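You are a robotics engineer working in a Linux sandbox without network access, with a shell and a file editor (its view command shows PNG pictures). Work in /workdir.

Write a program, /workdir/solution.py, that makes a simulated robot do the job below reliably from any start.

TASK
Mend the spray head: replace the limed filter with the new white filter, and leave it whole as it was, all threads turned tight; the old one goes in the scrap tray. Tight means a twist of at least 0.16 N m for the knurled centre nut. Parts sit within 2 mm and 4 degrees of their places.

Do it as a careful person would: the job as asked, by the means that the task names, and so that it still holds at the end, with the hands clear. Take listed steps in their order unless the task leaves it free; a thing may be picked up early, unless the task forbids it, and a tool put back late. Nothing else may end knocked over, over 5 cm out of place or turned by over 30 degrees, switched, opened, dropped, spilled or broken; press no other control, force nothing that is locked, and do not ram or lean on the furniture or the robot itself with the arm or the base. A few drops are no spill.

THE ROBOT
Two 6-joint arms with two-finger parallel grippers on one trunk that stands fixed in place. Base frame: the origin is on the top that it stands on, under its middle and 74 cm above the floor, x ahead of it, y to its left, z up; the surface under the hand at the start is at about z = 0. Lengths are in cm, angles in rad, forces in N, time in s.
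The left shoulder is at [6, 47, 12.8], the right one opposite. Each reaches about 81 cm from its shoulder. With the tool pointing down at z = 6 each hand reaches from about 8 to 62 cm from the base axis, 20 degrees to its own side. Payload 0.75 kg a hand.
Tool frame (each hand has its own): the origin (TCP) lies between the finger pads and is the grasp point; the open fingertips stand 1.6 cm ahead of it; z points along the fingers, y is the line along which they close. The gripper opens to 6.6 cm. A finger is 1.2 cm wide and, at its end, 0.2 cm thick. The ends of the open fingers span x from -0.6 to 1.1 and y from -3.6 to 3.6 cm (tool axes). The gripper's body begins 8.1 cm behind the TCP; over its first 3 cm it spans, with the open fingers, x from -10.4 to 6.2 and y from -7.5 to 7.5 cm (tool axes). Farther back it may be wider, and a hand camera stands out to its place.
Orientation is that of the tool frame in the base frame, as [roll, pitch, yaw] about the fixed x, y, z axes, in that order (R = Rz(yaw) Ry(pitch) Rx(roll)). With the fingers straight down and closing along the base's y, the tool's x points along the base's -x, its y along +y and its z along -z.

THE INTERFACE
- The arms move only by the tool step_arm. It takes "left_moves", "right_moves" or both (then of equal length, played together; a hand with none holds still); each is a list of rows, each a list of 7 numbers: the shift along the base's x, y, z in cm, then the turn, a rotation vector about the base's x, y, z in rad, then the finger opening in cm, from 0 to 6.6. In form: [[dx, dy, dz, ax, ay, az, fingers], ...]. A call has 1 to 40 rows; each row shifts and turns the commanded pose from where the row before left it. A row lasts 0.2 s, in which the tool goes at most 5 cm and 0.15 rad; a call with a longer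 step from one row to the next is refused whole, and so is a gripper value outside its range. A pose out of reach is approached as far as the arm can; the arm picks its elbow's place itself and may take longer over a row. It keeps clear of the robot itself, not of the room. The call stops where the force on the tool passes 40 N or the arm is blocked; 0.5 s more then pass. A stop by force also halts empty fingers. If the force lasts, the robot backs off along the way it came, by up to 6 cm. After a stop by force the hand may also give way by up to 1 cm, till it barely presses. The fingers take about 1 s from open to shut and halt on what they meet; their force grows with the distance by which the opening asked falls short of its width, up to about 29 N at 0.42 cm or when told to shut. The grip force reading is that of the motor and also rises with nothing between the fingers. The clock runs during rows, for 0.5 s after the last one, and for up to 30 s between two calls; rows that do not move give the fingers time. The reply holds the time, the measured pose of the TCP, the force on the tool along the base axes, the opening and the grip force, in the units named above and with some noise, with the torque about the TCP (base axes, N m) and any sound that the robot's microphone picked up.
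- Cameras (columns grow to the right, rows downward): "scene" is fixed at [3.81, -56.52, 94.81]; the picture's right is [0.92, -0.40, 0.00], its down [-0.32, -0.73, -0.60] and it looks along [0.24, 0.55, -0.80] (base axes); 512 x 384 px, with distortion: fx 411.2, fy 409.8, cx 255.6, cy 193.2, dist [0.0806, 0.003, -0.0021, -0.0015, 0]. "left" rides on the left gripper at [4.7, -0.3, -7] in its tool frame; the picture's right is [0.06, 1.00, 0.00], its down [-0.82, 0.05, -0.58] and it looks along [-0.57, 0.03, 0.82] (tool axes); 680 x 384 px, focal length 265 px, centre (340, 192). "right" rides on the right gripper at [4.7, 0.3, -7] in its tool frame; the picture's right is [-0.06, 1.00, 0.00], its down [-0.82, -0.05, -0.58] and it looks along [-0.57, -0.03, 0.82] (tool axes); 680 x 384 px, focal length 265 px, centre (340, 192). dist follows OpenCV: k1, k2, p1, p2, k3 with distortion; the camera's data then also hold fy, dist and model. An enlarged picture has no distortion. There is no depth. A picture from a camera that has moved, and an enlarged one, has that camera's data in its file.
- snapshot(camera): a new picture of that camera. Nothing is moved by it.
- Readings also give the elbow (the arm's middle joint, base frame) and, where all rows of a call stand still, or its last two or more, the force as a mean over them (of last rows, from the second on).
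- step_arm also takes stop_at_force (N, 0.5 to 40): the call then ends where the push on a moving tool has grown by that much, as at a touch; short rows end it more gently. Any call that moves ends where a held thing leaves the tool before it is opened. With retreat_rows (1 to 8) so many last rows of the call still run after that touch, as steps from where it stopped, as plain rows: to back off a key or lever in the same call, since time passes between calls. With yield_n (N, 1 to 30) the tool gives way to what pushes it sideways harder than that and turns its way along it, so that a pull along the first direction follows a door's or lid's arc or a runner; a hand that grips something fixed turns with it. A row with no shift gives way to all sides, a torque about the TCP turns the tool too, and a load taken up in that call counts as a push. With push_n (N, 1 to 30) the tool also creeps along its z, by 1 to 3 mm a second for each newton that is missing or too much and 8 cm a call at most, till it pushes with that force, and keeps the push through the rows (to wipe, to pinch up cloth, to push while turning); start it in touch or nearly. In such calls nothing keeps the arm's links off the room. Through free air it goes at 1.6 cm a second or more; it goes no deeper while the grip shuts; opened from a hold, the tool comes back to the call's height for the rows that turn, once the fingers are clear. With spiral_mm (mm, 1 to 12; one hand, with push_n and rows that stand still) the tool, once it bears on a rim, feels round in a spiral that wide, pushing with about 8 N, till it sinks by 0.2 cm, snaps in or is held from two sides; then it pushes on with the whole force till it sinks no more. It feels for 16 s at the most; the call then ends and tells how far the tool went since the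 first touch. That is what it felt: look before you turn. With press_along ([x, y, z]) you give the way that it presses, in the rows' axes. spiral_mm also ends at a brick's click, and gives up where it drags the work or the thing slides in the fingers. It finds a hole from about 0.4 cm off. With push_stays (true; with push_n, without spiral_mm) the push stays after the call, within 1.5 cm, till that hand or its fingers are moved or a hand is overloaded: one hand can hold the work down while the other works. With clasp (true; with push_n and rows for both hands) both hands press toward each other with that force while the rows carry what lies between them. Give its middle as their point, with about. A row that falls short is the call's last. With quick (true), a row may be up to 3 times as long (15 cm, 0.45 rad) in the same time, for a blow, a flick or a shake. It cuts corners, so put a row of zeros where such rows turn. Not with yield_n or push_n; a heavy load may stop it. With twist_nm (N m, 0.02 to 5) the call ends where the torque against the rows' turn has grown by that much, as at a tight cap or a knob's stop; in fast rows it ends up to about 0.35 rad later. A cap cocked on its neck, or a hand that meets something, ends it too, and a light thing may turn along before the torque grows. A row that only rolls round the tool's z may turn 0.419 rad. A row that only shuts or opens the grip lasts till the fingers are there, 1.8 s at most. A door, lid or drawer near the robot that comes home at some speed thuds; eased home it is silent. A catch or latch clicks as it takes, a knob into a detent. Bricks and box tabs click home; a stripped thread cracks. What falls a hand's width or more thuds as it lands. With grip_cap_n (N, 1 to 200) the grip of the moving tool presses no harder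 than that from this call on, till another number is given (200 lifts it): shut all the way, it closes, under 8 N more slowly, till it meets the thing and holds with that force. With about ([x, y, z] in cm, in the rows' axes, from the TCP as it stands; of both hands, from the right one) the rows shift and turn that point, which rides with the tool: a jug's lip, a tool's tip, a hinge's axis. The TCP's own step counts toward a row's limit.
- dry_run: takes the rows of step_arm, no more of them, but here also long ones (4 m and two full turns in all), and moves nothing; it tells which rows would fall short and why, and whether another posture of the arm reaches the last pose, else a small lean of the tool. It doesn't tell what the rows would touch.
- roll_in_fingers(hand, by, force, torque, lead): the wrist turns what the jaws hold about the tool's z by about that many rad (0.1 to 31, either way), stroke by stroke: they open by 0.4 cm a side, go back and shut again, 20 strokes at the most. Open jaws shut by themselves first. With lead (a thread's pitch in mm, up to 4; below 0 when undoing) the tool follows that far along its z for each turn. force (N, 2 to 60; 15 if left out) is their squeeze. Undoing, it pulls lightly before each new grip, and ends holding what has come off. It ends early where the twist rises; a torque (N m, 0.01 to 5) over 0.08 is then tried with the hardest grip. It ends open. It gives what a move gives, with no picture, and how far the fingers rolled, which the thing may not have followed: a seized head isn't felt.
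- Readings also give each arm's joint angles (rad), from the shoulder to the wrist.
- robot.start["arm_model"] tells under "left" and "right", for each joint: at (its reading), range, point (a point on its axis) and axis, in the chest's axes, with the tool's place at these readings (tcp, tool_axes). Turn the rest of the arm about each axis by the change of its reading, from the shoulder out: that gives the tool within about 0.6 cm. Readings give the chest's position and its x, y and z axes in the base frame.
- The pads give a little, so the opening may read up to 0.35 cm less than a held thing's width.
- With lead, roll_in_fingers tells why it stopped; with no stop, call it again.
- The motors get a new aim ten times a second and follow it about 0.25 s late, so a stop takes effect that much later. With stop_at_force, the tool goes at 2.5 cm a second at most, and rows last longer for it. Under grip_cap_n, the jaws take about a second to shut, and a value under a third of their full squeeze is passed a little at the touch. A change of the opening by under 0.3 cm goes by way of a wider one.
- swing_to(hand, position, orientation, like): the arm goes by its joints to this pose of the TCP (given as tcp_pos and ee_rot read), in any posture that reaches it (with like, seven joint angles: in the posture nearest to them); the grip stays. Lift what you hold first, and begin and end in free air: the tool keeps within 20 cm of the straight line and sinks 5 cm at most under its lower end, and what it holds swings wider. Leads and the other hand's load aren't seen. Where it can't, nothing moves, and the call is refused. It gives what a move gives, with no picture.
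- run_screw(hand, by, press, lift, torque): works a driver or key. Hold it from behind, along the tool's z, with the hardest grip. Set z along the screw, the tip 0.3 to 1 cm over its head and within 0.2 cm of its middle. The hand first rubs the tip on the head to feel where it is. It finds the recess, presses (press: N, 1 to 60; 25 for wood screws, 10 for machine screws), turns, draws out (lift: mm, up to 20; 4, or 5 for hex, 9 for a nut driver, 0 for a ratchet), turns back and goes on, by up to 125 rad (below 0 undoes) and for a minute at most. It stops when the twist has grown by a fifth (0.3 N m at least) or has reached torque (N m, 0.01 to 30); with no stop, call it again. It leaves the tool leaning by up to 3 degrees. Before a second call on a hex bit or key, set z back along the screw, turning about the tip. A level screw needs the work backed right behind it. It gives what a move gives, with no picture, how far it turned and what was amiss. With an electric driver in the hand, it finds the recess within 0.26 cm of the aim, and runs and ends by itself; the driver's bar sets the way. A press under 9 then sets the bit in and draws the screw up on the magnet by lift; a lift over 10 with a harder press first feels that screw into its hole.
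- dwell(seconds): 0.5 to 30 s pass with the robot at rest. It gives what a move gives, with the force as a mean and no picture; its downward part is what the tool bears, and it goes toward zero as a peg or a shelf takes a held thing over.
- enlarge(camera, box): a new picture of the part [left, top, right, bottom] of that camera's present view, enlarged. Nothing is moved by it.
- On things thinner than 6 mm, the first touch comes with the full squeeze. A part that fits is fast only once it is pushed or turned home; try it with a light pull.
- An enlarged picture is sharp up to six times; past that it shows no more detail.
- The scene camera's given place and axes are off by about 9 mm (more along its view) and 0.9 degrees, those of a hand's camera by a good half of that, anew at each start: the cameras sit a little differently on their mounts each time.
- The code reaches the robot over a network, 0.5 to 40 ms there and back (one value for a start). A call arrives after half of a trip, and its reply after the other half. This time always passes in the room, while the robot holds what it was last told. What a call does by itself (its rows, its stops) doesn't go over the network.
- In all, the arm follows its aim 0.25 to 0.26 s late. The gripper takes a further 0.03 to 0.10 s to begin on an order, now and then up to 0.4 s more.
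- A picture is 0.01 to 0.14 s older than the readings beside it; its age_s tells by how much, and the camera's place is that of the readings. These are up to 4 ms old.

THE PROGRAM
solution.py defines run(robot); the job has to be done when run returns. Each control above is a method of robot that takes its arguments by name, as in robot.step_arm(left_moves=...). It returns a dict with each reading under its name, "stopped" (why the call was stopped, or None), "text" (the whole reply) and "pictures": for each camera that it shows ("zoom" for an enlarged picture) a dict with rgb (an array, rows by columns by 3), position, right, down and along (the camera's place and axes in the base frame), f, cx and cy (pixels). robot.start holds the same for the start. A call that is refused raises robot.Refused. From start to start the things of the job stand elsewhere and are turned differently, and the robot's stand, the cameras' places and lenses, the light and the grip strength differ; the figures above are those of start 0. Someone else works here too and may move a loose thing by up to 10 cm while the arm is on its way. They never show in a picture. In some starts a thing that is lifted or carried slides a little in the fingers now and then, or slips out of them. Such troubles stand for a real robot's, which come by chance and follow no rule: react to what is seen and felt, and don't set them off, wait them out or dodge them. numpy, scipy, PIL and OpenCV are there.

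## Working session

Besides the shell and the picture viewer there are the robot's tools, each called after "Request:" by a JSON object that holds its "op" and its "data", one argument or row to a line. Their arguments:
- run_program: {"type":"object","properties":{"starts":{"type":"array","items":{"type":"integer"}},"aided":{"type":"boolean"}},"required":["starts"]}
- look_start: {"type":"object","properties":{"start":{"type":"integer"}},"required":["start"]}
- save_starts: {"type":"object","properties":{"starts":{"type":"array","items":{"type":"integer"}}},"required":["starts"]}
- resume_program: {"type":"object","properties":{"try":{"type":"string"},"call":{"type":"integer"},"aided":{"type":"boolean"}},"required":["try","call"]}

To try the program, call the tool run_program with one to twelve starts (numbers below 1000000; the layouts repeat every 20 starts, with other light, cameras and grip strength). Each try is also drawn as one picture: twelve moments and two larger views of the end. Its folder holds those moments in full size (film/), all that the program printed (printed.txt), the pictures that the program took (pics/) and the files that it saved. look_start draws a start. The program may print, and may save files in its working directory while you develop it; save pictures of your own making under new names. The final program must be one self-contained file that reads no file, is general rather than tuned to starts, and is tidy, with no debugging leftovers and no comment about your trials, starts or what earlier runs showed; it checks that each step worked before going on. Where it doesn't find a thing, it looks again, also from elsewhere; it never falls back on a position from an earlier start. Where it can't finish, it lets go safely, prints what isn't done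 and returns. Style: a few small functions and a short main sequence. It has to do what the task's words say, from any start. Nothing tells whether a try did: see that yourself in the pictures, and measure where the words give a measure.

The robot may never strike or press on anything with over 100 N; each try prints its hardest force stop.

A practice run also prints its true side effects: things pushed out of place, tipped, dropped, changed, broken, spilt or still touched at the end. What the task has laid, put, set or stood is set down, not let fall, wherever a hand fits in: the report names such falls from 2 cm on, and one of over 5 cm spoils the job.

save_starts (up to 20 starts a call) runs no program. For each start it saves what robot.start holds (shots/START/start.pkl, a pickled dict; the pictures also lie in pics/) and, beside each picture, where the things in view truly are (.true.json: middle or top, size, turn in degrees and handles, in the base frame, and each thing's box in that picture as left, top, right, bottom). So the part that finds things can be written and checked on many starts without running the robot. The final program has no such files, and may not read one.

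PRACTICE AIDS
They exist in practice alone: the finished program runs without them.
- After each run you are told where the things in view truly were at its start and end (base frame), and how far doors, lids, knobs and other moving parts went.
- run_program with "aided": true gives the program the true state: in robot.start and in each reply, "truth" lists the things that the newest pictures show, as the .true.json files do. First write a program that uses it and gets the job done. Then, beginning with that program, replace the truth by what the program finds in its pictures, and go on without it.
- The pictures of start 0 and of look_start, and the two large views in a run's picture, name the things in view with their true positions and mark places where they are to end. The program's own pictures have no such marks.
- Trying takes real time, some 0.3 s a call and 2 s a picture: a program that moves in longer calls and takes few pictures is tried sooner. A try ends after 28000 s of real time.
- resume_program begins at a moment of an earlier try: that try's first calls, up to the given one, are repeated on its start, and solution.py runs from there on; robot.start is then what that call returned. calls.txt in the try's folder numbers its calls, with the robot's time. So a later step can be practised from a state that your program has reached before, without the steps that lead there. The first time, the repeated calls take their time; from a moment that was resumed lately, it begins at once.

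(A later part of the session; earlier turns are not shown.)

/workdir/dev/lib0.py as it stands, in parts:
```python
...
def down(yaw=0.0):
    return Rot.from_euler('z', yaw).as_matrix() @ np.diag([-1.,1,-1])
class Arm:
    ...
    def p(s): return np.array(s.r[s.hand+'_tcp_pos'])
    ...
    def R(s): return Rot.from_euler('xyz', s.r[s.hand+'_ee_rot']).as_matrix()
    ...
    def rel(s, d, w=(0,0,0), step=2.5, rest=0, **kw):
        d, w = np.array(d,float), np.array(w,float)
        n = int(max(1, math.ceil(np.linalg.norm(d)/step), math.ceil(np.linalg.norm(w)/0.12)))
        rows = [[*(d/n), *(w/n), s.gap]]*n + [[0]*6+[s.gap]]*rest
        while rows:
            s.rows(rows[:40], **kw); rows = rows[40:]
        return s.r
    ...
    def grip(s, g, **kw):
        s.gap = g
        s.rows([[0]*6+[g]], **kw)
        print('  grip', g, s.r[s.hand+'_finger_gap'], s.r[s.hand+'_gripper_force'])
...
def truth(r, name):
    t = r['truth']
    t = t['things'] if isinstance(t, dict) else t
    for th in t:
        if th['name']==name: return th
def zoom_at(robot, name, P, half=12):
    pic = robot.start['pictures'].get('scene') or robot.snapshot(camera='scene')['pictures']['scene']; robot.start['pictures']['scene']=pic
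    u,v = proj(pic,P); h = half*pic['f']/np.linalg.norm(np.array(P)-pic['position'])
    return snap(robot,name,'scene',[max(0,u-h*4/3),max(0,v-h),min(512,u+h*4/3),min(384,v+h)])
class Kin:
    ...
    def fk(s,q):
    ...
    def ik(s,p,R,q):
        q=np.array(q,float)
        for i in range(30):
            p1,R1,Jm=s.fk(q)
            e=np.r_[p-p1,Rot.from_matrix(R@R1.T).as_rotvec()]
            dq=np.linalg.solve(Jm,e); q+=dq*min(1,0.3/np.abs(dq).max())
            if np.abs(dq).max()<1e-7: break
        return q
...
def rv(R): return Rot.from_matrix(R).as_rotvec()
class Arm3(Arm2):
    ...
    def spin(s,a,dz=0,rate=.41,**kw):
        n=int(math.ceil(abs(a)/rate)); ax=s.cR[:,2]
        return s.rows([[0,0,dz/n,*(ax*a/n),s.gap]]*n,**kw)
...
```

```bash
cd /workdir; cut -c1-200 runs/015_start16/printed.txt;  cut -c1-200 runs/015_start3/printed.txt
```

```text
target 0
   err [-0.061 -0.078 -0.1  ] [0.03 0.29 0.08] need [  55  158   41    2 -209 -181] left [-0.6 -3.4  1.5 -3.6 -1.6 -2. ] lag [  1  11   1  -5 -10  -8] F [-1.3, 0.3, 0.7]
   err [ 0.019 -0.168 -0.16 ] [-0.09  0.02 -0.03] need [-1 -3  1 -4 -2 -2] left [-1.5 -4.5  1.  -1.2  4.5 -0.9] lag [ -1 -20   1  -3  -4   1] F [3.6, -6.2, 2.1]
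   err [-0.011 -0.088 -0.03 ] [-0.09  0.02 -0.03] need [-1 -4  1 -1  4 -1] left [-0.9 -1.6  1.2 -1.2  1.4 -0.3] lag [ -3 -22  -7  -1   9   1] F [3.3, -4.7, -0.8]
   err [-0.081  0.042 -0.02 ] [-0.08  0.08 -0.03] need [-1 -2  1 -1  1  0] left [-0.   3.1 -5.1 -1.9  2.2  0.5] lag [ -3 -19  -4  -1   4   1] F [4.1, -6.4, 2.5]
descend
   err [-0.061 -0.028  0.   ] [-0.26  0.06  0.02] need [  0   3  12  -2 -14   1] left [ 0.1  2.6 -3.6 -3.6  4.  -0.2] lag [ 0 17 -8 -2  0 -1] F [0.1, -1.0, 2.5]
   err [ 0.009 -0.058 -0.07 ] [-0.28 -0.05  0.02] need [  0   3  13  -4 -13   0] left [ 0.4  1.2 -4.1 -2.3  7.3  0.1] lag [  0  18 -12  -6   8   0] F [1.1, -0.4, 3.3]
   err [-0.041  0.002  0.02 ] [ 0.05  0.11 -0.03] need [ 0  2 12 -2 -9  0] left [-0.3 -0.3  1.1 -0.9 -2.6  0.3] lag [ -1  17 -11  -6   5   0] F [0.1, -1.4, 2.7]
   err [-0.001 -0.038  0.4  ] [-0.09  0.02 -0.03] need [  0   1  17  -1 -19   0] left [  0.    0.4  12.8  -1.2 -12.2   0.7] lag [ 0 -1  2 -3 -7  0] F [2.5, -2.1, 2.6]
   err [ 0.019 -0.078 -0.25 ] [ 0.06  0.16 -0.03] need [  0   2  28  -1 -28   1] left [-0.  -5.  -1.2 -1.6  3.7  0.7] lag [-1 12  1 -3 -3  0] F [-0.1, -0.4, 2.7]
   err [ 0.019  0.052 -0.24 ] [0.16 0.26 0.02] need [  0  -4  13  -2 -12   1] left [ 2.  -3.1 -3.6 -1.9  1.8  1.8] lag [  2 -22  -3  -3  -2   1] F [3.9, -5.4, -0.2]
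   err [0.009 0.032 0.06 ] [-0.06  0.13 -0.03] need [  2  -1  11  -2 -14   2] left [ 1.8  0.5  1.3 -2.5 -2.3  2.7] lag [  4 -22  -1  -3  -4   1] F [4.1, -5.6, 2.1]
rise
   err [-0.071  0.162 -0.15 ] [-0.02  0.06 -0.21] need [  2  -1 -13  -3  14   3] left [  1.5   5.1 -12.3  -1.1   6.7   5.2] lag [  5 -16 -27  -8  16   3] F [-0.1, 0.0, -3.0]
   err [-0.041  0.032  0.19 ] [-0.09  0.02 -0.21] need [  2   4 -27  -1  23   5] left [ 0.3  2.9  2.2 -1.2 -4.1  3.9] lag [  6  15 -25  -3  12  10] F [-2.7, 5.6, -2.9]
   err [-0.091  0.032  0.15 ] [-0.08  0.08  0.08] need [  0   2 -13  -1  12   4] left [-0.4  3.3  0.4 -1.9 -3.4 -1.7] lag [  1  19 -25  -3   9   8] F [-4.0, 5.4, -3.4]
   err [-0.001 -0.098  0.   ] [-0.08  0.08  0.2 ] need [  0   2 -15  -2  13  -2] left [-0.5 -2.6  3.6 -1.9 -0.8 -3.9] lag [  1  16 -21  -3   8  -1] F [-4.3, 4.9, -2.9]
   err [ 0.019 -0.108  0.   ] [-0.06  0.13 -0.09] need [ -1  -3 -12  -2  16  -4] left [-0.  -3.9  5.4 -2.5 -2.1  1.6] lag [  2 -20 -16  -3   6  -4] F [-0.9, 0.9, -3.5]
lateral
   err [0.059 0.092 0.07 ] [ 0.02 -0.01  0.2 ] need [-4  0 -1 -2  0 -2] left [ 2.3  1.2  0.7  0.3 -2.1 -1.1] lag [-1 -1 -7 -7 -1  3] F [1.0, -1.2, 0.2]
   err [ 0.039 -0.188  0.04 ] [-0.46 -0.3   0.19] need [ 2  1  1  0 -2 -1] left [-1.6  0.7  0.3 -0.7  8.6 -5. ] lag [ 4 17 -9 -4  5 -2] F [1.1, -0.8, 2.7]
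   err [-0.051 -0.058  0.04 ] [0.14 0.2  0.19] need [ 2 -4  6 -1  7 -1] left [-1.2 -3.4  6.2 -1.3 -6.8 -4.6] lag [  3 -24   5  -3  -1  -1] F [2.4, -3.2, -0.8]
   err [-0.091 -0.018  0.03 ] [0.27 0.23 0.19] need [-1 -3  6 -1 -7 -5] left [-1.8 -2.9  5.1 -0.4 -8.3 -5.2] lag [ -2 -27  10  -2  -4 -10] F [5.0, -6.6, 1.1]
   err [-0.081  0.192 -0.03 ] [ 0.35  0.33 -0.44] need [ -5  -8  13   0 -11  -8] left [ 1.6  1.2 -2.7 -0.7 -6.8  9.2] lag [ -1 -25   7  -3 -10   0] F [4.5, -6.1, 2.3]
   err [ 0.149 -0.128 -0.06 ] [-0.52 -0.29  0.25] need [ 2  1 -3 -1 -7  9] left [ 1.6  0.4 -2.5 -1.5 12.4 -2.7] lag [  4  17 -18  -3   2   6] F [-4.2, 4.7, -1.7]
   err [ 0.119 -0.118 -0.08 ] [-0.42 -0.14  0.25] need [  5   6 -10  -1  15   0] left [ 1.7 -0.8 -1.5 -2.6  9.6 -2.6] lag [  6  16 -20  -4   8   0] F [-3.8, 5.8, -2.2]
   err [ 0.039 -0.148  0.36 ] [-0.24 -0.12  0.08] need [ 2 -1 -2 -3 10 -3] left [-1.  -1.5 14.2 -0.9 -8.  -2.4] lag [  5 -27  -5  -8   0   3] F [-0.3, 0.9, -2.8]
   err [-0.051 -0.018 -0.14 ] [-0.13 -0.15  0.08] need [ -1  -1 -53  -1  59  -2] left [-1.5  3.2 -9.2  0.7  9.3 -2.9] lag [ -2 -24 -15  -2  10   2] F [-0.2, 0.6, -3.4]
target 1
   err [-0.32  0.22  0.54] [ 0.09 -0.51 -0.17] need [ -25 -397  932    1 -532  454] left [-10.2  24.2  -4.    9.  -16.  -11.5] lag [-13   1   3   5 -14  -6] F [3.6, -4.1, -0.2]
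   err [-0.3   0.19  0.25] [ 0.26 -0.17  0.23] need [-10  24  -4   9 -16 -11] left [ -8.2  14.2  -4.9   5.8 -10.9 -15. ] lag [-11  31 -20   8  -9 -15] F [-3.4, 2.6, -1.3]
   err [ 0.   -0.08  0.01] [ 0.34 -0.03  0.23] need [ -8  14  -5   6 -11 -15] left [ -4.9  -4.6   5.1   4.7  -4.8 -11.2] lag [-15  26 -15  12 -14 -27] F [-3.2, 3.2, -0.2]
   err [0.04 0.03 0.36] [-1.02 -0.54 -0.46] need [ -5  -5   5   5  -5 -11] left [ 4.8 19.1 -5.8 -4.5  6.5 14.9] lag [-11  -5   1   8  -7 -12] F [3.3, -4.3, 0.7]
descend
   err [-0.09 -0.05 -0.02] [ 0.41 -0.08 -0.05] need [  5  28   4  -4 -12  15] left [ -7.8  -2.9   2.2   6.3  -4.1 -10. ] lag [ -3  23   3  -2 -11  -4] F [-0.1, -0.7, 2.5]
   err [-0.02 -0.05  0.1 ] [0.2  0.05 0.18] need [ -8   6  12   6 -23 -10] left [-2.8 -1.   5.   1.7 -7.2 -6.8] lag [-14  22   8  10 -18 -18] F [-0.1, -0.5, 3.3]
   err [ 0.04  0.26 -0.08] [-0.09 -0.26 -0.11] need [ -3   9  14   2 -26  -7] left [  5.4   6.6 -10.1   3.    7.5   5.7] lag [ -8  29  -2   5 -11 -13] F [0.4, -1.2, 2.4]
   err [ 0.02 -0.01  0.03] [-0.17 -0.16  0.23] need [  5  17  -1   3 -12   6] left [ 0.1  2.6 -1.5  0.4  3.1 -4.2] lag [ -3  31 -16  10  -8  -9] F [-1.0, 1.4, 1.3]
   err [ 0.01  0.12 -0.09] [ 0.16  0.22 -0.34] need [  0  13   7   0 -16  -4] left [ 4.  -2.  -1.4 -1.4 -1.1 10.7] lag [-2 29 -3  2 -9 -2] F [0.5, -1.0, 3.4]
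   err [0.06 0.06 0.05] [ 0.16  0.22 -0.34] need [  4   9   7  -1 -20  11] left [ 4.  -1.4  3.6 -1.4 -6.7 10.8] lag [  1  28   0   4 -16   2] F [-0.1, -0.3, 2.2]
   err [-0.12 -0.14  0.1 ] [-0.06 -0.13  0.23] need [  4  10  12  -1 -26  11] left [ -7.6   2.6   1.3   1.5  -1.6 -12.5] lag [ -6  30   2   7 -17 -10] F [-0.2, -0.9, 3.2]
rise
   err [-0.08  0.13  0.2 ] [0.34 0.2  0.23] need [ -8  -9  -7   1  18 -13] left [  0.    4.8   2.9   1.1 -14.5  -4.7] lag [ -8   0 -13   4  -5  -7] F [-0.3, -0.8, -4.2]
   err [0.06 0.09 0.12] [0.09 0.02 0.23] need [ 0 -6 -6  1  5 -5] left [ 3.3  2.7  2.   0.8 -6.1 -1.2] lag [ -4   3 -11   4 -11  -8] F [-0.2, -0.3, -4.2]
   err [ 0.13  0.04 -0.01] [0.09 0.02 0.23] need [ 3 -8 -7  1 13 -1] left [ 4.2 -2.7  2.5  0.8 -1.2 -0.3] lag [ -2   0  -9   4 -12  -8] F [0.1, 0.0, -4.7]
   err [ 0.02  0.01 -0.04] [-0.09 -0.02 -0.05] need [  4 -13  -7   1  18   0] left [ 1.3 -0.  -1.5 -0.8  3.   2.7] lag [ -1   0 -10   3  -9  -6] F [-0.2, -0.5, -2.7]
   err [-0.08 -0.02 -0.03] [-0.14 -0.04 -0.34] need [  1 -10 -11  -1  22   3] left [-2.   2.  -3.3 -1.3  3.6  4.6] lag [ -3   2 -14   4  -6  -7] F [0.5, 0.6, -5.1]
lateral
   err [-0.1   0.05 -0.05] [0.09 0.02 0.06] need [-8  6 -7 -1  4 -1] left [-2.2  1.4 -3.4  0.8  0.6 -3.7] lag [-10  32 -17   6  -5 -12] F [-3.4, 3.1, -1.3]
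   err [ 0.05  0.04 -0.1 ] [0.28 0.19 0.12] need [-2  1 -3  1  1 -4] left [ 2.  -5.7  2.1  0.6 -2.3 -0.4] lag [ -8  26 -15   4 -14  -8] F [-2.8, 2.5, -1.3]
   err [-0.04  0.   -0.03] [-0.28 -0.19 -0.34] need [  8 -10   6   1  -2   5] left [-0.8  4.  -5.3 -0.6  7.3  5.5] lag [ -3   6  -4   3 -10  -5] F [3.1, -3.4, -0.3]
   err [-0.04  0.09 -0.03] [-0.06 -0.13  0.23] need [-1  4 -5 -1  7  6] left [ 0.1  3.9 -5.3  1.3  3.6 -4.7] lag [ -8  30 -20   6  -1 -10] F [-1.8, 2.6, -2.4]
   err [-0.04  0.02 -0.01] [0.2  0.05 0.23] need [-5 -1  0  1  3 -9] left [-1.8 -1.   0.6  1.7 -2.9 -6.8] lag [-10   5 -11   5  -4 -15] F [0.6, -0.4, -2.3]
   err [0.03 0.03 0.06] [-0.01 -0.12 -0.22] need [-2 -1  1  2 -3 -7] left [ 0.4  2.2  0.1  1.8 -0.9  3.4] lag [-10   7 -12   4 -11 -12] F [1.8, -2.0, -1.3]
   err [ 0.09 -0.19  0.06] [-0.16 -0.22 -0.28] need [ 5  7 -5  2 -1  8] left [-2.7 -2.5  5.   1.4  2.1  1.5] lag [ -6  27 -15   4  -5  -8] F [-2.5, 3.4, -2.2]
   err [ 0.08  0.   -0.01] [ 0.28 -0.05 -0.05] need [-3 -3  5  1  2  2] left [-0.5 -3.9  3.7  4.3 -3.1 -1.8] lag [-10   3   0   7  -7 -13] F [3.1, -3.3, 0.6]
   err [ 0.18 -0.16 -0.04] [-0.27  0.23 -0.05] need [   0 -141 -355    4  494   -1] left [ 6.  -7.1  5.1 -6.1  3.2  7.1] lag [ -2  -4 -10   4  -4  -1] F [0.5, -0.2, -3.3]
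target 2
   err [ 0.593 -0.195 -0.57 ] [-0.21  0.55  0.31] need [  30  450 -478   -6   29 -670] left [ 13.4 -20.4   8.8  -9.9   8.6   8.2] lag [  7   7  -6 -12   1  -4] F [-3.6, 5.4, -2.3]
   err [ 0.613 -0.215 -0.61 ] [-0.06  0.6   0.08] need [ 13 -20   9 -10   9   8] left [ 13.  -23.3  11.5  -8.9   6.2  11.8] lag [  7 -20  12 -11  -1   4] F [3.2, -4.3, 1.6]
   err [ 0.113 -0.075 -0.38 ] [0.41 0.12 0.08] need [ 13 -23  11  -9   6  12] left [-0.3 -9.6  0.3  2.8  2.3 -1.7] lag [  7 -29  12  -8   1   2] F [4.4, -5.8, 1.1]
   err [-0.237 -0.035  0.08 ] [-0.32  0.73 -0.03] need [  0 -10   0   3   2  -2] left [  1.5   1.7   0.3 -13.5  -5.3   2.2] lag [  0 -28  -2  -3  -4  -1] F [-0.3, -2.3, -1.1]
descend
   err [-0.017 -0.085 -0.87 ] [ 0.69  0.68 -0.44] need [  1   2  16 -13 -22   2] left [ -0.6 -14.9  -8.8  -2.    6.9   7.1] lag [  6  12   3 -10  -4   0] F [0.7, -1.1, 1.9]
   err [ 0.043 -0.045 -0.01 ] [ 0.24  0.01 -0.15] need [ -1 -14   7  -2 -10   7] left [-1.  -4.5  5.8  2.3 -4.7  1.5] lag [ -2 -32   9  -8  -9   4] F [4.5, -5.9, 2.1]
   err [0.113 0.255 0.1  ] [-0.46 -0.22  0.48] need [ -1  -4  21   2 -21   2] left [  7.   10.7 -11.2  -1.9   9.2  -1.3] lag [ -3 -21  -2  -5   1  -7] F [5.0, -5.9, 2.9]
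   err [-0.157 -0.005  0.21 ] [-0.13 -0.06 -0.32] need [ 7 12  4 -2 -7 -1] left [-2.9  5.3 -0.2 -0.5 -2.6  2.8] lag [ 3 18 -3 -5 -2  0] F [0.9, -0.7, 1.9]
   err [ 0.113  0.065 -0.07 ] [ 0.08  0.22 -0.32] need [ -3   7  14  -1 -19   3] left [ 4.2 -3.1  1.9 -2.1 -2.2 10. ] lag [ 1 15 -1 -8 -4  3] F [1.0, -1.4, 2.6]
   err [0.053 0.085 0.04 ] [-0.08  0.04  0.19] need [  4  -1  16  -2 -18  10] left [ 3.   1.8 -1.1 -1.4  0.  -0.2] lag [  6 -20  -2  -9  -4   3] F [5.1, -5.5, 1.4]
   err [-0.067 -0.075 -0.03 ] [-0.08  0.04 -0.44] need [  3   4  13  -1 -16   0] left [-1.7 -0.3 -0.6 -1.4  1.6  6.1] lag [ 5 14 -2 -7 -3  2] F [-0.5, -1.0, 2.4]
rise
   err [-0.007 -0.155 -0.14 ] [-0.26 -0.06 -0.09] need [ -2  -2 -15  -1  18   6] left [-1.5 -1.7 -2.4 -1.9  8.4  0.3] lag [ -1 -21 -18  -8   4   4] F [1.8, -1.3, -2.6]
   err [-0.087 -0.065  0.09 ] [-0.18  0.09 -0.03] need [ -2  -3 -17  -2  24   0] left [-1.1  1.4  1.1 -3.2 -0.9 -0.2] lag [ -2 -20 -16  -9   3  -5] F [0.3, -0.1, -4.6]
   err [-0.067  0.075 -0.1  ] [ 0.13  0.19 -0.03] need [ -1   0 -14  -3  15   0] left [ 0.4  0.5 -4.  -1.3 -0.3  1.1] lag [ -1  -2 -21 -10   3  -3] F [-2.1, 1.9, -3.0]
   err [ 0.003 -0.115  0.16 ] [-0.34  0.04 -0.49] need [  0  -1 -19  -1  16   1] left [ 0.4  0.   5.3 -4.2 -1.1  9.2] lag [  2 -20 -15 -11   2   4] F [0.2, -0.9, -3.0]
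   err [ 0.013 -0.025  0.02 ] [-0.24 -0.01 -0.21] need [  0  -1 -10  -4  15   9] left [ 1.   1.4 -1.2 -2.3  3.2  4.8] lag [  2 -19 -16 -13   5   8] F [0.3, 0.1, -4.2]
lateral
   err [0.163 0.065 0.07 ] [ 0.02  0.12 -0.21] need [-3  6 -7 -2  5  1] left [ 4.8 -2.6  5.9 -1.4 -4.8  8.5] lag [  4  12 -11 -14   0   6] F [-4.1, 5.0, -2.7]
   err [ 0.053 -0.045  0.03 ] [0.16 0.11 0.31] need [ 5 -3  6 -1 -5  8] left [ 0.3 -4.6  7.3  0.1 -6.1 -5.1] lag [  5 -23   5  -8  -9   3] F [3.0, -3.2, -0.7]
   err [-0.057 -0.025  0.09 ] [-0.18 -0.17  0.02] need [ 4 -9 13  0 -8 -1] left [-1.7  3.6 -1.8  0.4  2.6 -2.1] lag [  3 -20   3  -9  -6  -5] F [4.4, -5.7, 1.8]
   err [-0.057  0.005  0.1  ] [-0.1  -0.14 -0.21] need [-2  4 -2  0  3 -2] left [-1.5  3.4 -1.3  1.   0.8  2. ] lag [  2  15 -12  -9   1   0] F [-2.4, 3.2, -1.4]
   err [-0.157 -0.005 -0.23 ] [ 0.41  0.12 -0.15] need [-5 -2  6  1 -1 -1] left [-4.5 -2.1 -4.9  2.8 -0.  -2.1] lag [ -2 -22  -2  -8  -1  -5] F [4.3, -5.7, 2.5]
   err [-0.037  0.025 -0.06 ] [-0.03  0.02 -0.15] need [-5 -2 -5  3  0 -2] left [-0.1  1.5 -4.  -0.5  2.8  2.5] lag [ -3 -20 -16  -6   0   0] F [-0.5, -0.1, -2.4]
   err [ 0.103  0.025 -0.1  ] [-0.08 -0.09 -0.15] need [  3   7 -11  -1   5   6] left [ 2.2 -0.2 -3.   0.4  5.3  4.8] lag [  5  15 -19  -9   6   8] F [-3.3, 4.4, -2.0]
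   err [ 0.103 -0.005  0.   ] [ 0.19 -0.09  0.42] need [ 2  0 -3  0  5  5] left [ 0.4 -3.4  4.6  3.2 -2.8 -7.2] lag [  6  -6 -14  -7   3   1] F [-2.2, 2.1, -3.2]
   err [-0.007 -0.005 -0.08 ] [-0.08  0.04 -0.49] need [  0  -4 -61   3  63  -7] left [ 0.5  0.5 -3.4 -1.4  3.5  9.1] lag [  2 -20 -18  -7   7  -3] F [-1.2, 0.7, -3.7]
target 0
   err [ 0.069  0.002 -0.16 ] [-0.09  0.02  0.08] need [ 165  -14  278    1 -275  -71] left [ 1.8  0.7 -6.5 -0.9  7.1  0.3] lag [  4 -15  -6  -2  -1  -6] F [2.0, -8.4, 2.2]
   err [ 0.009  0.092 -0.11 ] [ 0.23  0.06 -0.03] need [ 2  1 -6 -1  7  0] left [ 0.7  0.4 -4.3  0.3 -0.2  1.3] lag [  3  14 -19   1   8   1] F [-2.0, 7.6, -3.5]
   err [-0.021  0.062 -0.06 ] [ 0.09 -0.02 -0.15] need [ 1  0 -4  0  0  1] left [-0.4  1.8 -4.8  0.9  1.7  2.3] lag [  2   1 -24   1   2   1] F [-1.9, 3.6, -2.8]
   err [-0.021 -0.048  0.05 ] [-0.12 -0.09 -0.09] need [ 0  2 -5  1  2  2] left [-1.1  0.2  1.3  0.8  0.9  0.5] lag [ -1  15 -23   0   9  -2] F [-1.5, 2.7, -2.1]
descend
   err [ 0.079 -0.048  0.14 ] [-0.12 -0.09  0.02] need [ -1  -1  20   1 -17   1] left [ 0.9 -1.3  6.8  0.8 -3.   0.6] lag [ -1 -17   7   0 -11   0] F [1.9, -7.2, 2.9]
   err [ 0.039  0.022 -0.22 ] [ 0.23  0.06 -0.15] need [  1  -2  25   1 -20   1] left [ 0.8 -2.6 -3.3  0.3  1.8  3.4] lag [  3 -20   3   0  -9   3] F [3.1, -8.2, 2.7]
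   err [-0.001 -0.008 -0.25 ] [-0.01  0.12 -0.09] need [  1  -3  15   0 -15   3] left [ 0.8 -0.5 -7.5 -2.   7.4  2.3] lag [  4 -20  -4  -2  -2   8] F [3.3, -9.3, 2.4]
   err [-0.071  0.032 -0.04 ] [-0.01  0.12 -0.09] need [ 1 -1 10 -2 -9  2] left [-0.3  1.6 -3.9 -2.   1.6  1.2] lag [  4 -19  -8   0   0   0] F [3.2, -8.2, 2.3]
   err [-0.111 -0.038 -0.01 ] [-0.26  0.3  -0.15] need [  0   2  13  -2 -15   1] left [ 0.2  2.  -3.4 -6.4  3.9  2.9] lag [  2  17 -11  -4   4   3] F [0.9, -2.5, 3.2]
   err [-0.061 -0.038  0.12 ] [-0.2   0.05 -0.09] need [  0   2  13  -6 -13   3] left [-0.7  1.8  1.2 -2.  -0.   1. ] lag [  0  18 -10  -4   4  -1] F [-0.5, 0.5, 1.1]
   err [-0.071 -0.038  0.25 ] [-0.2   0.05 -0.09] need [ -1   2  17  -2 -16   1] left [-0.9  2.1  5.  -2.  -4.2  0.8] lag [ 1 21 -5 -1  0  1] F [0.5, -1.1, 2.7]
rise
   err [-0.061 -0.018 -0.17 ] [ 0.06  0.1  -0.15] need [ -1   2 -11  -2  12   1] left [-0.8 -1.2 -3.7 -1.3  3.4  1.8] lag [ -2  19 -27   0  12   2] F [-2.5, 7.6, -2.7]
   err [ 0.079 -0.048  0.23 ] [-0.17  0.16 -0.03] need [ -1  -1 -20  -1  20   2] left [ 2.8 -1.3  9.7 -3.6 -6.5  3.4] lag [  1 -20 -17  -3   6   3] F [0.1, -0.5, -3.4]
   err [-0.061 -0.028 -0.02 ] [-0.31  0.08 -0.15] need [ 3 -1 -7 -4 10  3] left [-0.1  3.4 -5.9 -3.1  7.2  2.5] lag [  3 -17 -23  -7  13  11] F [0.6, 0.6, -3.2]
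   err [-0.061  0.042  0.14 ] [ 0.17 -0.16  0.08] need [  0   4 -23  -3  24   2] left [-2.5  0.7  3.6  3.6 -6.2 -3.8] lag [  0  20 -19  -3   7  -4] F [-3.1, 7.9, -2.8]
   err [-0.141 -0.048 -0.14 ] [-0.06  0.13 -0.32] need [ -2   1 -14   4  11  -4] left [-2.1  0.5 -5.5 -2.5  5.2  3.4] lag [ -1  20 -25  -1  12  -3] F [-2.9, 7.7, -2.8]
lateral
   err [0.009 0.002 0.15 ] [0.05 0.11 0.08] need [ -6   3 -10  -3   7  -1] left [ 0.8 -1.5  7.4 -1.4 -7.3 -0.7] lag [  0  19 -17  -5   4   4] F [-3.1, 8.6, -2.6]
   err [-0.101 -0.068 -0.05 ] [0.05 0.11 0.08] need [ 1 -2  7 -1 -7 -1] left [-1.9 -2.3  1.8 -1.4 -1.  -3.4] lag [  2 -19  -3  -3  -1   1] F [4.3, -7.8, 2.5]
   err [ 0.009 -0.038 -0.07 ] [0.12 0.09 0.08] need [ 2 -5  6 -1 -3  1] left [ 0.2 -3.4  2.9 -0.8 -2.  -1.2] lag [  2 -22   0  -2  -3   2] F [3.9, -9.1, 2.1]
   err [-0.041 -0.028 -0.07 ] [0.12 0.09 0.08] need [ 0 -3  3 -1 -2 -1] left [-0.7 -2.3  1.3 -0.8 -1.4 -2.1] lag [  0 -25   1  -3  -5   3] F [2.6, -7.8, 3.0]
   err [-0.091 -0.018  0.12 ] [-0.48 -0.12  0.08] need [ -2 -10  13  -1  -5  -4] left [-1.6  7.1 -6.9 -0.8  8.4 -3. ] lag [ -2 -18  -6  -3   4  -6] F [3.6, -8.9, 2.6]
   err [-0.011  0.042  0.12 ] [-0.3  -0.1  -0.32] need [-2  7 -7 -1  8 -3] left [ 0.1  5.8 -5.  -0.1  4.6  5.7] lag [ -2  25 -22  -2   9   0] F [-1.6, 4.4, 0.3]
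   err [ 0.019 -0.038 -0.21 ] [0.41 0.08 0.6 ] need [  2  13 -17   0   9   7] left [ -0.3  -7.1   3.9   1.   -4.  -10.7] lag [  1  18 -18  -2   5   0] F [-3.3, 7.8, -3.2]
   err [-0.011  0.012 -0.22 ] [0.35 0.09 0.19] need [  0  -7   4   1  -4 -11] left [-0.4 -4.1 -1.   0.5 -1.2 -3.7] lag [  0 -22  -7  -3   2  -4] F [3.2, -9.7, 2.3]
   err [-0.001 -0.018 -0.13 ] [-0.23 -0.06 -0.21] need [  0   3 -78   1  69  -4] left [-0.   3.4 -9.6 -0.3 10.3  3.6] lag [  0  21 -28  -4  15   0] F [-2.7, 7.1, -3.8]
target 1
   err [-0.01  0.03  1.05] [-0.47 -0.65 -0.17] need [ 129 -402  997    0 -592  612] left [ -6.   23.5  11.4  10.4 -24.6  -7.6] lag [ -4   2   4   8 -22  -7] F [2.1, -6.8, 0.2]
   err [-0.07  0.15  0.58] [-0.33 -0.73 -0.06] need [ -6  23  11  10 -25  -8] left [ -8.3  19.1  -0.9  12.7 -10.  -13.1] lag [-10  40  -8  12  -8 -13] F [-0.7, -1.8, 3.0]
   err [-0.02  0.19 -0.25] [ 0.82 -0.09 -0.05] need [ -8  19  -1  13 -10 -13] left [-2.2 -6.6 -1.6  5.2 -5.5 -3.8] lag [-12  34 -19  17 -13 -17] F [-0.4, 5.0, 0.3]
   err [ 0.03 -0.35  0.95] [-1.81 -0.21 -0.05] need [-2 -7 -2  5 -6 -4] left [ 0.6 23.3  7.6 -3.6  0.8  3. ] lag [-12   2 -20  14 -12 -14] F [0.4, -0.6, -2.6]
descend
   err [ 0.16 -0.05  0.17] [-0.31 -0.79  0.46] need [  1  31  17  -4 -17   3] left [ -3.2   5.2   0.1  14.1   2.8 -17.9] lag [ -9  39  -8   9 -10 -18] F [1.2, -0.6, 2.4]
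   err [ 0.05  0.08 -0.03] [0.28 0.19 0.35] need [ -3  14   9  14 -15 -18] left [ 3.5 -1.8  1.  -2.5 -4.8 -1.4] lag [ -8  37  -7  11 -14 -15] F [0.1, -0.9, 3.2]
   err [-0.24 -0.06 -0.03] [ 0.09  0.02 -0.45] need [  3   7  10  -2 -22  -1] left [-7.8 -1.7  1.  -0.1 -0.8  0.2] lag [ -6  35  -6   9 -15 -15] F [0.0, -0.7, 2.4]
   err [-0.08  0.03 -0.12] [-0.2  -0.05 -0.22] need [ -8   7   9   0 -18   0] left [-2.3  1.3 -6.3  0.1  8.6  1.5] lag [-11  36 -12  10  -7 -15] F [0.6, -0.9, 2.5]
   err [0.03 0.02 0.06] [-0.03 -0.01 -0.28] need [-2 11  2  0 -9  2] left [ 1.   1.9  0.   0.  -1.3  6. ] lag [-10  38 -12  10  -8 -12] F [-1.1, -0.1, 2.3]
   err [0.03 0.   0.07] [-0.03 -0.01 -0.28] need [  1  11   8   0 -19   6] left [ 0.9  1.5  0.9  0.  -1.8  5.8] lag [ -5  40 -11  10 -10 -12] F [1.3, -1.2, 3.5]
   err [ 0.03 -0.06 -0.07] [-0.03 -0.01 -0.28] need [  1  11   8   0 -19   6] left [ 0.5 -2.9  0.9  0.   2.6  5.4] lag [ -5  37 -10  10  -7  -7] F [-0.3, -0.8, 1.9]
rise
   err [-0.04  0.37  0.04] [0.81 0.2  0.23] need [  1 -13  -7   0  20   5] left [  1.6   3.   -2.3  -0.5 -15.3  -2.2] lag [ -6   5 -23  10   0  -9] F [0.9, -0.1, -4.0]
   err [-0.04  0.   -0.01] [ 0.34 -0.03  0.18] need [  2  -7 -10  -1   2  -2] left [-2.4 -3.3  3.7  2.2 -6.1 -6.6] lag [ -7   1 -19  13  -6 -16] F [-0.2, 0.0, -4.7]
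   err [ 0.02 -0.06  0.02] [-0.28 -0.19  0.18] need [ -2 -13  -4   2  11  -7] left [-1.2  1.8 -1.4  2.6  5.2 -5.6] lag [-11   3 -20  14  -1 -21] F [0.5, -0.7, -4.0]
   err [ 0.05  0.01 -0.01] [ 0.09  0.02 -0.34] need [ -1  -7 -10   3  23  -6] left [ 1.6 -1.2  1.  -0.  -1.5  7.6] lag [ -9   2 -19  14  -2 -13] F [0.3, 0.2, -4.1]
   err [0.01 0.02 0.05] [-0.06  0.1   0.06] need [  2 -10  -8   0  16   8] left [ 1.7  1.8 -0.2 -2.3 -0.9  1.7] lag [ -6   4 -20   9  -3  -7] F [0.6, 0.4, -4.5]
lateral
   err [-0.03  0.04  0.08] [0.09 0.02 0.23] need [-4  3 -2 -2 -1 -4] left [-0.6  1.8  0.9 -0.  -4.3 -4.7] lag [-10  39 -19   9  -9 -18] F [-0.7, 2.6, 0.4]
   err [-0.04  0.07 -0.22] [ 0.59  0.15 -0.17] need [-1  2  1  0 -4 -5] left [-0.6 -7.8  1.1 -0.2 -3.8  2.4] lag [ -8  31 -14  11 -11 -16] F [-0.5, 4.0, -1.0]
   err [ 0.03 -0.01 -0.06] [0.17 0.16 0.12] need [ 6 -9  3  0 -4  9] left [ 2.2 -3.6  2.1 -2.4 -2.   1.3] lag [ -3   0  -8   9 -13  -6] F [1.1, -2.2, -2.2]
   err [-0.12 -0.07  0.14] [-0.02 -0.3  -0.28] need [ 2 -4  2 -2 -2  1] left [-7.3  2.   3.   5.8 -3.5 -5.3] lag [-11   2  -5  15 -16 -17] F [1.9, -4.8, -0.2]
   err [-0.01 -0.14  0.09] [-0.41  0.08  0.12] need [-9 -4 10  6 -5 -7] left [ 0.5  1.5  1.6 -3.3  3.6  0. ] lag [ -9   4  -4  11 -13 -16] F [1.5, -6.2, -0.6]
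   err [-0.07  0.08  0.03] [0.14 0.27 0.23] need [ 1  2  2 -3  4  0] left [ 1.   1.2 -0.4 -4.7 -4.4 -0.8] lag [-10  32  -4  10  -7 -11] F [0.2, -1.0, 1.3]
   err [0.02 0.1  0.03] [0.03 0.01 0.18] need [ 2  7 -7 -5 -3  1] left [ 1.3  3.  -2.5 -0.  -1.1 -1.8] lag [ -9  35 -21  10 -14 -13] F [-0.7, 4.8, -0.7]
   err [0.05 0.05 0.06] [-0.09 -0.02  0.18] need [ 1  3 -2  0 -1 -2] left [ 1.9  3.1 -1.5  0.1 -0.  -1.3] lag [ -8  38 -23  10 -10 -10] F [-2.3, 5.3, 0.4]
   err [ 0.11 -0.45  0.  ] [-0.28 -0.19  0.06] need [   2 -126 -346    0  473   -1] left [ -1.  -11.5  12.3   2.2   4.8  -2.2] lag [ -9  -8 -10  13  -3 -12] F [1.0, -0.9, -3.0]
target 2
   err [ 0.103 -0.305 -0.75 ] [-0.4   0.96 -0.03] need [-118  437 -529    2   98 -820] left [  8.  -10.5  -9.4 -18.1  20.8   8. ] lag [ -1  28 -32 -10  13  -8] F [-3.0, 6.4, -4.0]
   err [ 0.163 -0.375 -0.47 ] [-0.45  0.86 -0.09] need [  8 -11  -9 -18  21   8] left [  8.1 -13.1   3.9 -16.7  11.5   9. ] lag [  1 -10 -19  -7   4   3] F [-0.1, 1.6, -3.2]
   err [ 0.073 -0.005 -0.37 ] [0.41 0.37 0.25] need [  8 -13   4 -17  12   9] left [ 3.2 -7.3 -1.4 -3.8 -0.2 -1.3] lag [  4 -17  -5 -10   4   2] F [1.6, -7.0, 1.2]
   err [ 0.073 -0.045 -0.14 ] [ 0.13  0.06 -0.03] need [ 3 -7 -1 -4  0 -1] left [ 1.3 -4.3  1.7 -0.3  0.   1.9] lag [  5 -21 -17 -11  -5  -4] F [0.5, -1.4, -1.6]
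descend
   err [-0.057 -0.305  0.24 ] [-0.88 -0.01 -0.32] need [  1  -5  20   0 -17   2] left [-1.3  0.4  7.3 -4.8  6.8  4.2] lag [  4 -21   2  -5  -7  -5] F [3.3, -9.1, 3.7]
   err [ 0.403  0.165 -0.08 ] [-0.08  0.04  0.37] need [ -1   0  25  -5 -10   4] left [10.2  1.7 -5.2 -1.1  4.6  3.8] lag [  1  10  -3 -12  -3   6] F [0.0, -1.5, 2.1]
   err [-0.047 -0.035 -0.8  ] [0.69 0.56 0.31] need [ 10   2  12  -1 -12   4] left [  1.1 -11.9  -8.9  -5.2   6.3  -4.2] lag [  5  26 -12  -5   4   2] F [0.7, 0.0, 2.8]
   err [-0.007  0.045  0.22 ] [ 0.11  0.01 -0.89] need [  1 -12   7  -5 -10  -4] left [-0.   0.4  6.7  0.5 -9.  15.6] lag [  5 -20  -5 -11  -5   0] F [3.1, -6.4, 1.2]
   err [-0.097 -0.045 -0.17 ] [-0.18  0.09 -0.15] need [  0   1  23   0 -25  16] left [-1.2  1.2 -7.4 -2.6  8.8  1.5] lag [  2  27 -13  -3   4   3] F [1.0, -1.4, 2.3]
   err [-0.017 -0.055 -0.11 ] [ 0.29  0.11 -0.15] need [-1  2  8 -3 -7  1] left [-0.6 -5.8  5.  -0.3 -4.6  2. ] lag [  0  22  -8 -12  -1   2] F [-0.3, -0.1, 1.7]
   err [-0.137 -0.095  0.13 ] [-0.29  0.27 -0.03] need [ -1  -5  20   0 -21   2] left [-0.9  1.   2.8 -6.1 -0.6  0.1] lag [  2 -19  -5  -6  -2   0] F [3.0, -8.6, 2.7]
rise
   err [0.033 0.025 0.08 ] [-0.13 -0.19 -0.03] need [ -1   0 -12  -6  16   0] left [-0.2  3.  -1.8  2.4  2.1  0.3] lag [  0   4 -19  -9   6   2] F [-2.2, 4.3, -2.5]
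   err [-0.417 -0.085 -0.07 ] [-0.24  1.01 -0.03] need [  0   2 -17   2  18   0] left [ -1.3   0.6  -3.4 -18.1   1.   -0.1] lag [  1  22 -22  -8   7   1] F [-2.3, 5.9, -2.2]
   err [-0.007 -0.025  0.19 ] [-0.18  0.09 -0.03] need [ -1   0 -19 -18  17   0] left [ 0.8  1.2  4.6 -2.6 -3.2  1.5] lag [  1   3 -18 -12   4   3] F [-1.7, 4.3, -3.0]
   err [ 0.023 -0.075 -0.17 ] [ 0.29 -0.14 -0.09] need [  1   1 -12  -3  13   1] left [-1.8 -5.9  3.2  4.  -1.2 -0.2] lag [  3  16 -14  -8   2   0] F [-1.7, 6.6, -3.1]
   err [ 0.003 -0.015 -0.01 ] [ 0.34 -0.04 -0.04] need [ -2  -6 -14   4  16   0] left [-1.2 -4.6  6.6  2.6 -7.3 -0.5] lag [  0 -24  -8  -5  -5   1] F [0.9, -3.0, -0.5]
lateral
   err [-0.047  0.015  0.22 ] [-0.16 -0.11  0.08] need [-5 -2  3  3 -6 -5] left [-1.3  3.4  2.2  1.  -2.4 -2.7] lag [ -2 -20  -3  -4  -4  -3] F [1.7, -6.2, 1.9]
   err [0.083 0.035 0.1  ] [-0.31 -0.17  0.08] need [-1  3  2  1 -2 -3] left [ 1.6  4.7 -3.7  0.9  5.1  0.2] lag [ 0 21 -6 -6  1  3] F [1.2, -2.8, 1.6]
   err [ 0.063 -0.065 -0.02 ] [-0.31 -0.17 -0.04] need [6 2 0 1 4 4] left [ 0.4  1.5 -2.9  1.   7.5  1.1] lag [  3  23 -10  -6   3   4] F [-0.2, -1.6, 2.8]
   err [ 0.053 -0.045 -0.11 ] [-0.16 -0.11 -0.03] need [ 0  1 -3  1  7  1] left [ 0.4  0.2 -4.   1.   7.   1. ] lag [  2  23 -12  -6  10   1] F [-0.1, 1.6, 0.8]
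   err [0.003 0.035 0.17 ] [-0.02 -0.12 -0.03] need [-1 -7  7  1  4  0] left [-0.5  1.9  2.9  1.8 -3.8  0.1] lag [ -1 -19  -4  -5   6   1] F [2.1, -7.2, 1.7]
   err [-0.047  0.135 -0.05 ] [ 0.24  0.01 -0.03] need [ 0  2  3  2 -4  0] left [-0.5  2.4 -5.2  1.2 -1.1  0.1] lag [ 1 25 -9 -7  0  1] F [0.6, -1.1, 3.2]
   err [-0.097  0.095 -0.47 ] [ 0.62  0.14 -0.09] need [  1   9 -16   1   2   2] left [ -1.9  -3.6 -10.3   1.2   2.9  -0.2] lag [  2  22 -22  -6   9  -1] F [-2.1, 7.1, -3.4]
   err [ 0.003 -0.045  0.01 ] [0.24 0.01 0.02] need [ -2  -4 -10   1   3   0] left [-0.8 -4.6  7.3  1.1 -6.6 -1.1] lag [ -1 -23 -15  -6   2   0] F [0.1, -0.6, -3.1]
   err [ 0.053 -0.015  0.04 ] [-0.07 -0.09  0.19] need [ -1  -1 -65   1  62  -1] left [ 0.5 -0.1  1.4  1.1  0.3 -2.8] lag [ -1 -23 -13  -6   3  -1] F [-0.4, 0.3, -3.8]
```

```bash
cd /workdir; cat > dev/e12.py <<'EOF'
class Arm4(Arm3):
    W=np.array([2,16,8,3,7,6])*1e-3
    def __init__(s,robot,hand):
        super().__init__(robot,hand)
        s.mid=np.array([0,0,-10,0,0,0])*1e-3
    def q(s): return np.array(s.r[s.hand+'_joint angles'])[s.K.J]
    def servo(s,p,R,rest=0,step=2.5,gain=1):
        now=s.K.ik(s.p,s.R,s.q()); goal=s.K.ik(p,R,now); need=goal-now
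        lag=s.K.ik(s.cp,s.cR,now)-now
        big=np.abs(need)>.008
        lag=np.where(big,s.mid+np.sign(need)*s.W,lag)
        P,Q,_=s.K.fk(now+need*np.where(big,1,gain)+lag)
        s.rel(P-s.cp,rv(Q@s.cR.T),rest=rest,step=step)
        new=s.K.ik(s.p,s.R,s.q()); seen=s.K.ik(s.cp,s.cR,s.q())-new
        s.mid=np.where((np.abs(new-now)>.005)&(np.abs(need)<.15),seen-np.sign(new-now)*s.W,s.mid)
        print('   err',s.p-p,np.degrees(rv(s.R@R.T)).round(2),'F',s.r[s.hand+'_contact_force'])
def run(robot):
    L = Arm4(robot,'left')
    h=np.array([30.86,14.1,0]); R=down(-.3)
    def nut():
        r=zoom_at(robot,'z',h+[0,0,12],5); t=truth(r,'knurled centre nut'); print('     NUT',t['centre'],t['yaw'],'rose',truth(r,'spray rose')['yaw'])
    def T(tag): print(tag,'z',L.p[2],'q6',L.r['left_joint angles'][6],'lag',np.degrees(rv(L.cR@L.R.T))[2].round(2),'Tz',L.r['left_wrist_torque'][2],'F',L.r['left_contact_force'],L.r['left_finger_gap'],L.r['left_gripper_force'],[k for k in L.r if not k.startswith(('left','right','chest'))][4:])
    L.gap=4
    L.servo(h+[0,0,17],R)
    for z in (15.5,14.6,14.1,13.85,13.85): L.servo(h+[0,0,z],R,gain=.8)
    L.spin(-1); T('free'); L.spin(.3); T('free'); L.spin(.3,rate=.05); T('free')
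    L.grip(0)
    for i in range(4): L.spin(-.05,rate=.05); T('undo'); nut()
    L.spin(-1); T('undone'); nut()
    for i in range(8): L.spin(.12,rate=.06); T('do'); nut()
    for i in range(22): L.spin(.05,rate=.05); T('do'); nut()
    L.r=robot.dwell(seconds=1); T('dwell'); print(L.r['text'][:200])
    for i in range(12): L.spin(-.03,rate=.05); T('undo'); nut()
EOF
cat dev/lib0.py dev/e12.py > solution.py
```

```text
(no output)
```

Request:
{"op": "run_program", "data": {
  "starts": [16],
  "aided": true
}}

```text
start 16: the program ran to its end; ended at 55 s after 105 calls; force stops 0; side effects: spray nut is still touched; picture: runs/016_start16/film.png
truly, at the start (base frame, cm): white filter middle [28.2, -4.9, 1.3], turned 21.0 degrees; chrome shell middle [30.8, 14.0, 9.3], turned -90.0 degrees; spray rose middle [30.8, 14.0, 11.1], turned -90.0 degrees; knurled centre nut middle [30.8, 14.0, 12.5], turned -90.0 degrees; scrap tray top [24.7, -20.1, 0.4], turned -86.0 degrees; scrap tray middle [24.7, -20.1, 1.5], turned -86.0 degrees; leaflet middle [54.2, 17.6, 13.3], turned -74.0 degrees
truly, at the end (base frame, cm): white filter middle [28.2, -4.9, 1.3], turned 21.0 degrees; chrome shell middle [30.8, 14.0, 9.3], turned -92.0 degrees; spray rose middle [30.8, 14.0, 11.1], turned -93.0 degrees; knurled centre nut middle [30.8, 14.0, 12.5], turned -128.0 degrees; scrap tray top [24.7, -20.1, 0.4], turned -86.0 degrees; leaflet middle [54.2, 17.6, 13.3], turned -74.0 degrees; scrap tray middle [24.7, -20.1, 1.5], turned -86.0 degrees
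8 ['pictures']
     NUT [30.8, 14.0, 12.5] -125.0 rose -94.0
do z 13.6 q6 0.389 lag -1.81 Tz 0.36 F [-3.9, 4.3, -0.8] 2.52 32.6 ['pictures']
     NUT [30.8, 14.0, 12.5] -128.0 rose -94.0
do z 13.59 q6 0.34 lag -1.98 Tz 0.41 F [1.1, -1.2, 8.8] 2.52 32.9 ['pictures']
     NUT [30.8, 14.0, 12.5] -130.0 rose -95.0
do z 13.59 q6 0.291 lag -2.09 Tz 0.4 F [0.5, -2.0, 6.5] 2.52 33.3 ['pictures']
     NUT [30.8, 14.0, 12.5] -133.0 rose -95.0
do z 13.59 q6 0.241 lag -1.92 Tz 0.5 F [0.2, -0.7, 7.1] 2.52 33.4 ['pictures']
     NUT [30.8, 14.0, 12.5] -135.0 rose -95.0
do z 13.57 q6 0.194 lag -2.15 Tz 0.48 F [0.1, -1.4, 8.6] 2.51 32.8 ['pictures']
     NUT [30.8, 14.0, 12.5] -137.0 rose -96.0
dwell z 13.57 q6 0.178 lag -1.35 Tz 0.26 F [0.4, -0.9, 7.6] 2.51 32.9 ['pictures']
time_s: 45.0
left_tcp_pos: [30.81, 14.1, 13.57]
left_ee_rot: [-3.136, -0.005, 2.401]
left_contact_force: [0.4, -0.9, 7.6]
left_mean force: [1.06, -2.34, 7.94]
left_wrist_torque: [0.2, 0.14, 0.26]
left
undo z 13.57 q6 0.187 lag 0.14 Tz -0.02 F [1.1, -1.2, 4.0] 2.51 33.1 ['pictures']
     NUT [30.8, 14.0, 12.5] -138.0 rose -96.0
undo z 13.57 q6 0.202 lag 1.0 Tz -0.17 F [-1.5, 1.8, -0.6] 2.51 33.0 ['pictures']
     NUT [30.8, 14.0, 12.5] -138.0 rose -96.0
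undo z 13.57 q6 0.23 lag 1.0 Tz -0.21 F [-3.0, 3.9, 0.6] 2.5 32.9 ['pictures']
     NUT [30.8, 14.0, 12.5] -138.0 rose -96.0
undo z 13.57 q6 0.255 lag 1.4 Tz -0.25 F [-2.4, 1.9, -0.3] 2.5 32.9 ['pictures']
     NUT [30.8, 14.0, 12.5] -138.0 rose -96.0
undo z 13.57 q6 0.286 lag 1.23 Tz -0.29 F [2.5, -2.5, 8.0] 2.5 32.6 ['pictures']
     NUT [30.8, 14.0, 12.5] -137.0 rose -96.0
undo z 13.57 q6 0.309 lag 1.63 Tz -0.37 F [0.1, 1.4, 0.7] 2.5 33.0 ['pictures']
     NUT [30.8, 14.0, 12.5] -137.0 rose -96.0
undo z 13.56 q6 0.339 lag 1.75 Tz -0.37 F [1.3, -3.1, 10.1] 2.51 32.6 ['pictures']
     NUT [30.8, 14.0, 12.5] -136.0 rose -95.0
undo z 13.56 q6 0.36 lag 2.2 Tz -0.44 F [-1.5, 2.3, 3.0] 2.51 33.0 ['pictures']
     NUT [30.8, 14.0, 12.5] -135.0 rose -95.0
undo z 13.56 q6 0.393 lag 1.98 Tz -0.36 F [-0.2, 2.0, 1.2] 2.51 33.0 ['pictures']
     NUT [30.8, 14.0, 12.5] -134.0 rose -94.0
undo z 13.56 q6 0.431 lag 1.52 Tz -0.42 F [0.7, -0.9, 8.8] 2.51 33.3 ['pictures']
     NUT [30.8, 14.0, 12.5] -131.0 rose -94.0
undo z 13.56 q6 0.463 lag 1.46 Tz -0.36 F [2.0, 0.8, 9.9] 2.51 32.3 ['pictures']
     NUT [30.8, 14.0, 12.5] -130.0 rose -94.0
undo z 13.56 q6 0.494 lag 1.35 Tz -0.37 F [1.3, -0.5, 11.3] 2.51 33.2 ['pictures']
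     NUT [30.8, 14.0, 12.5] -128.0 rose -93.0
```

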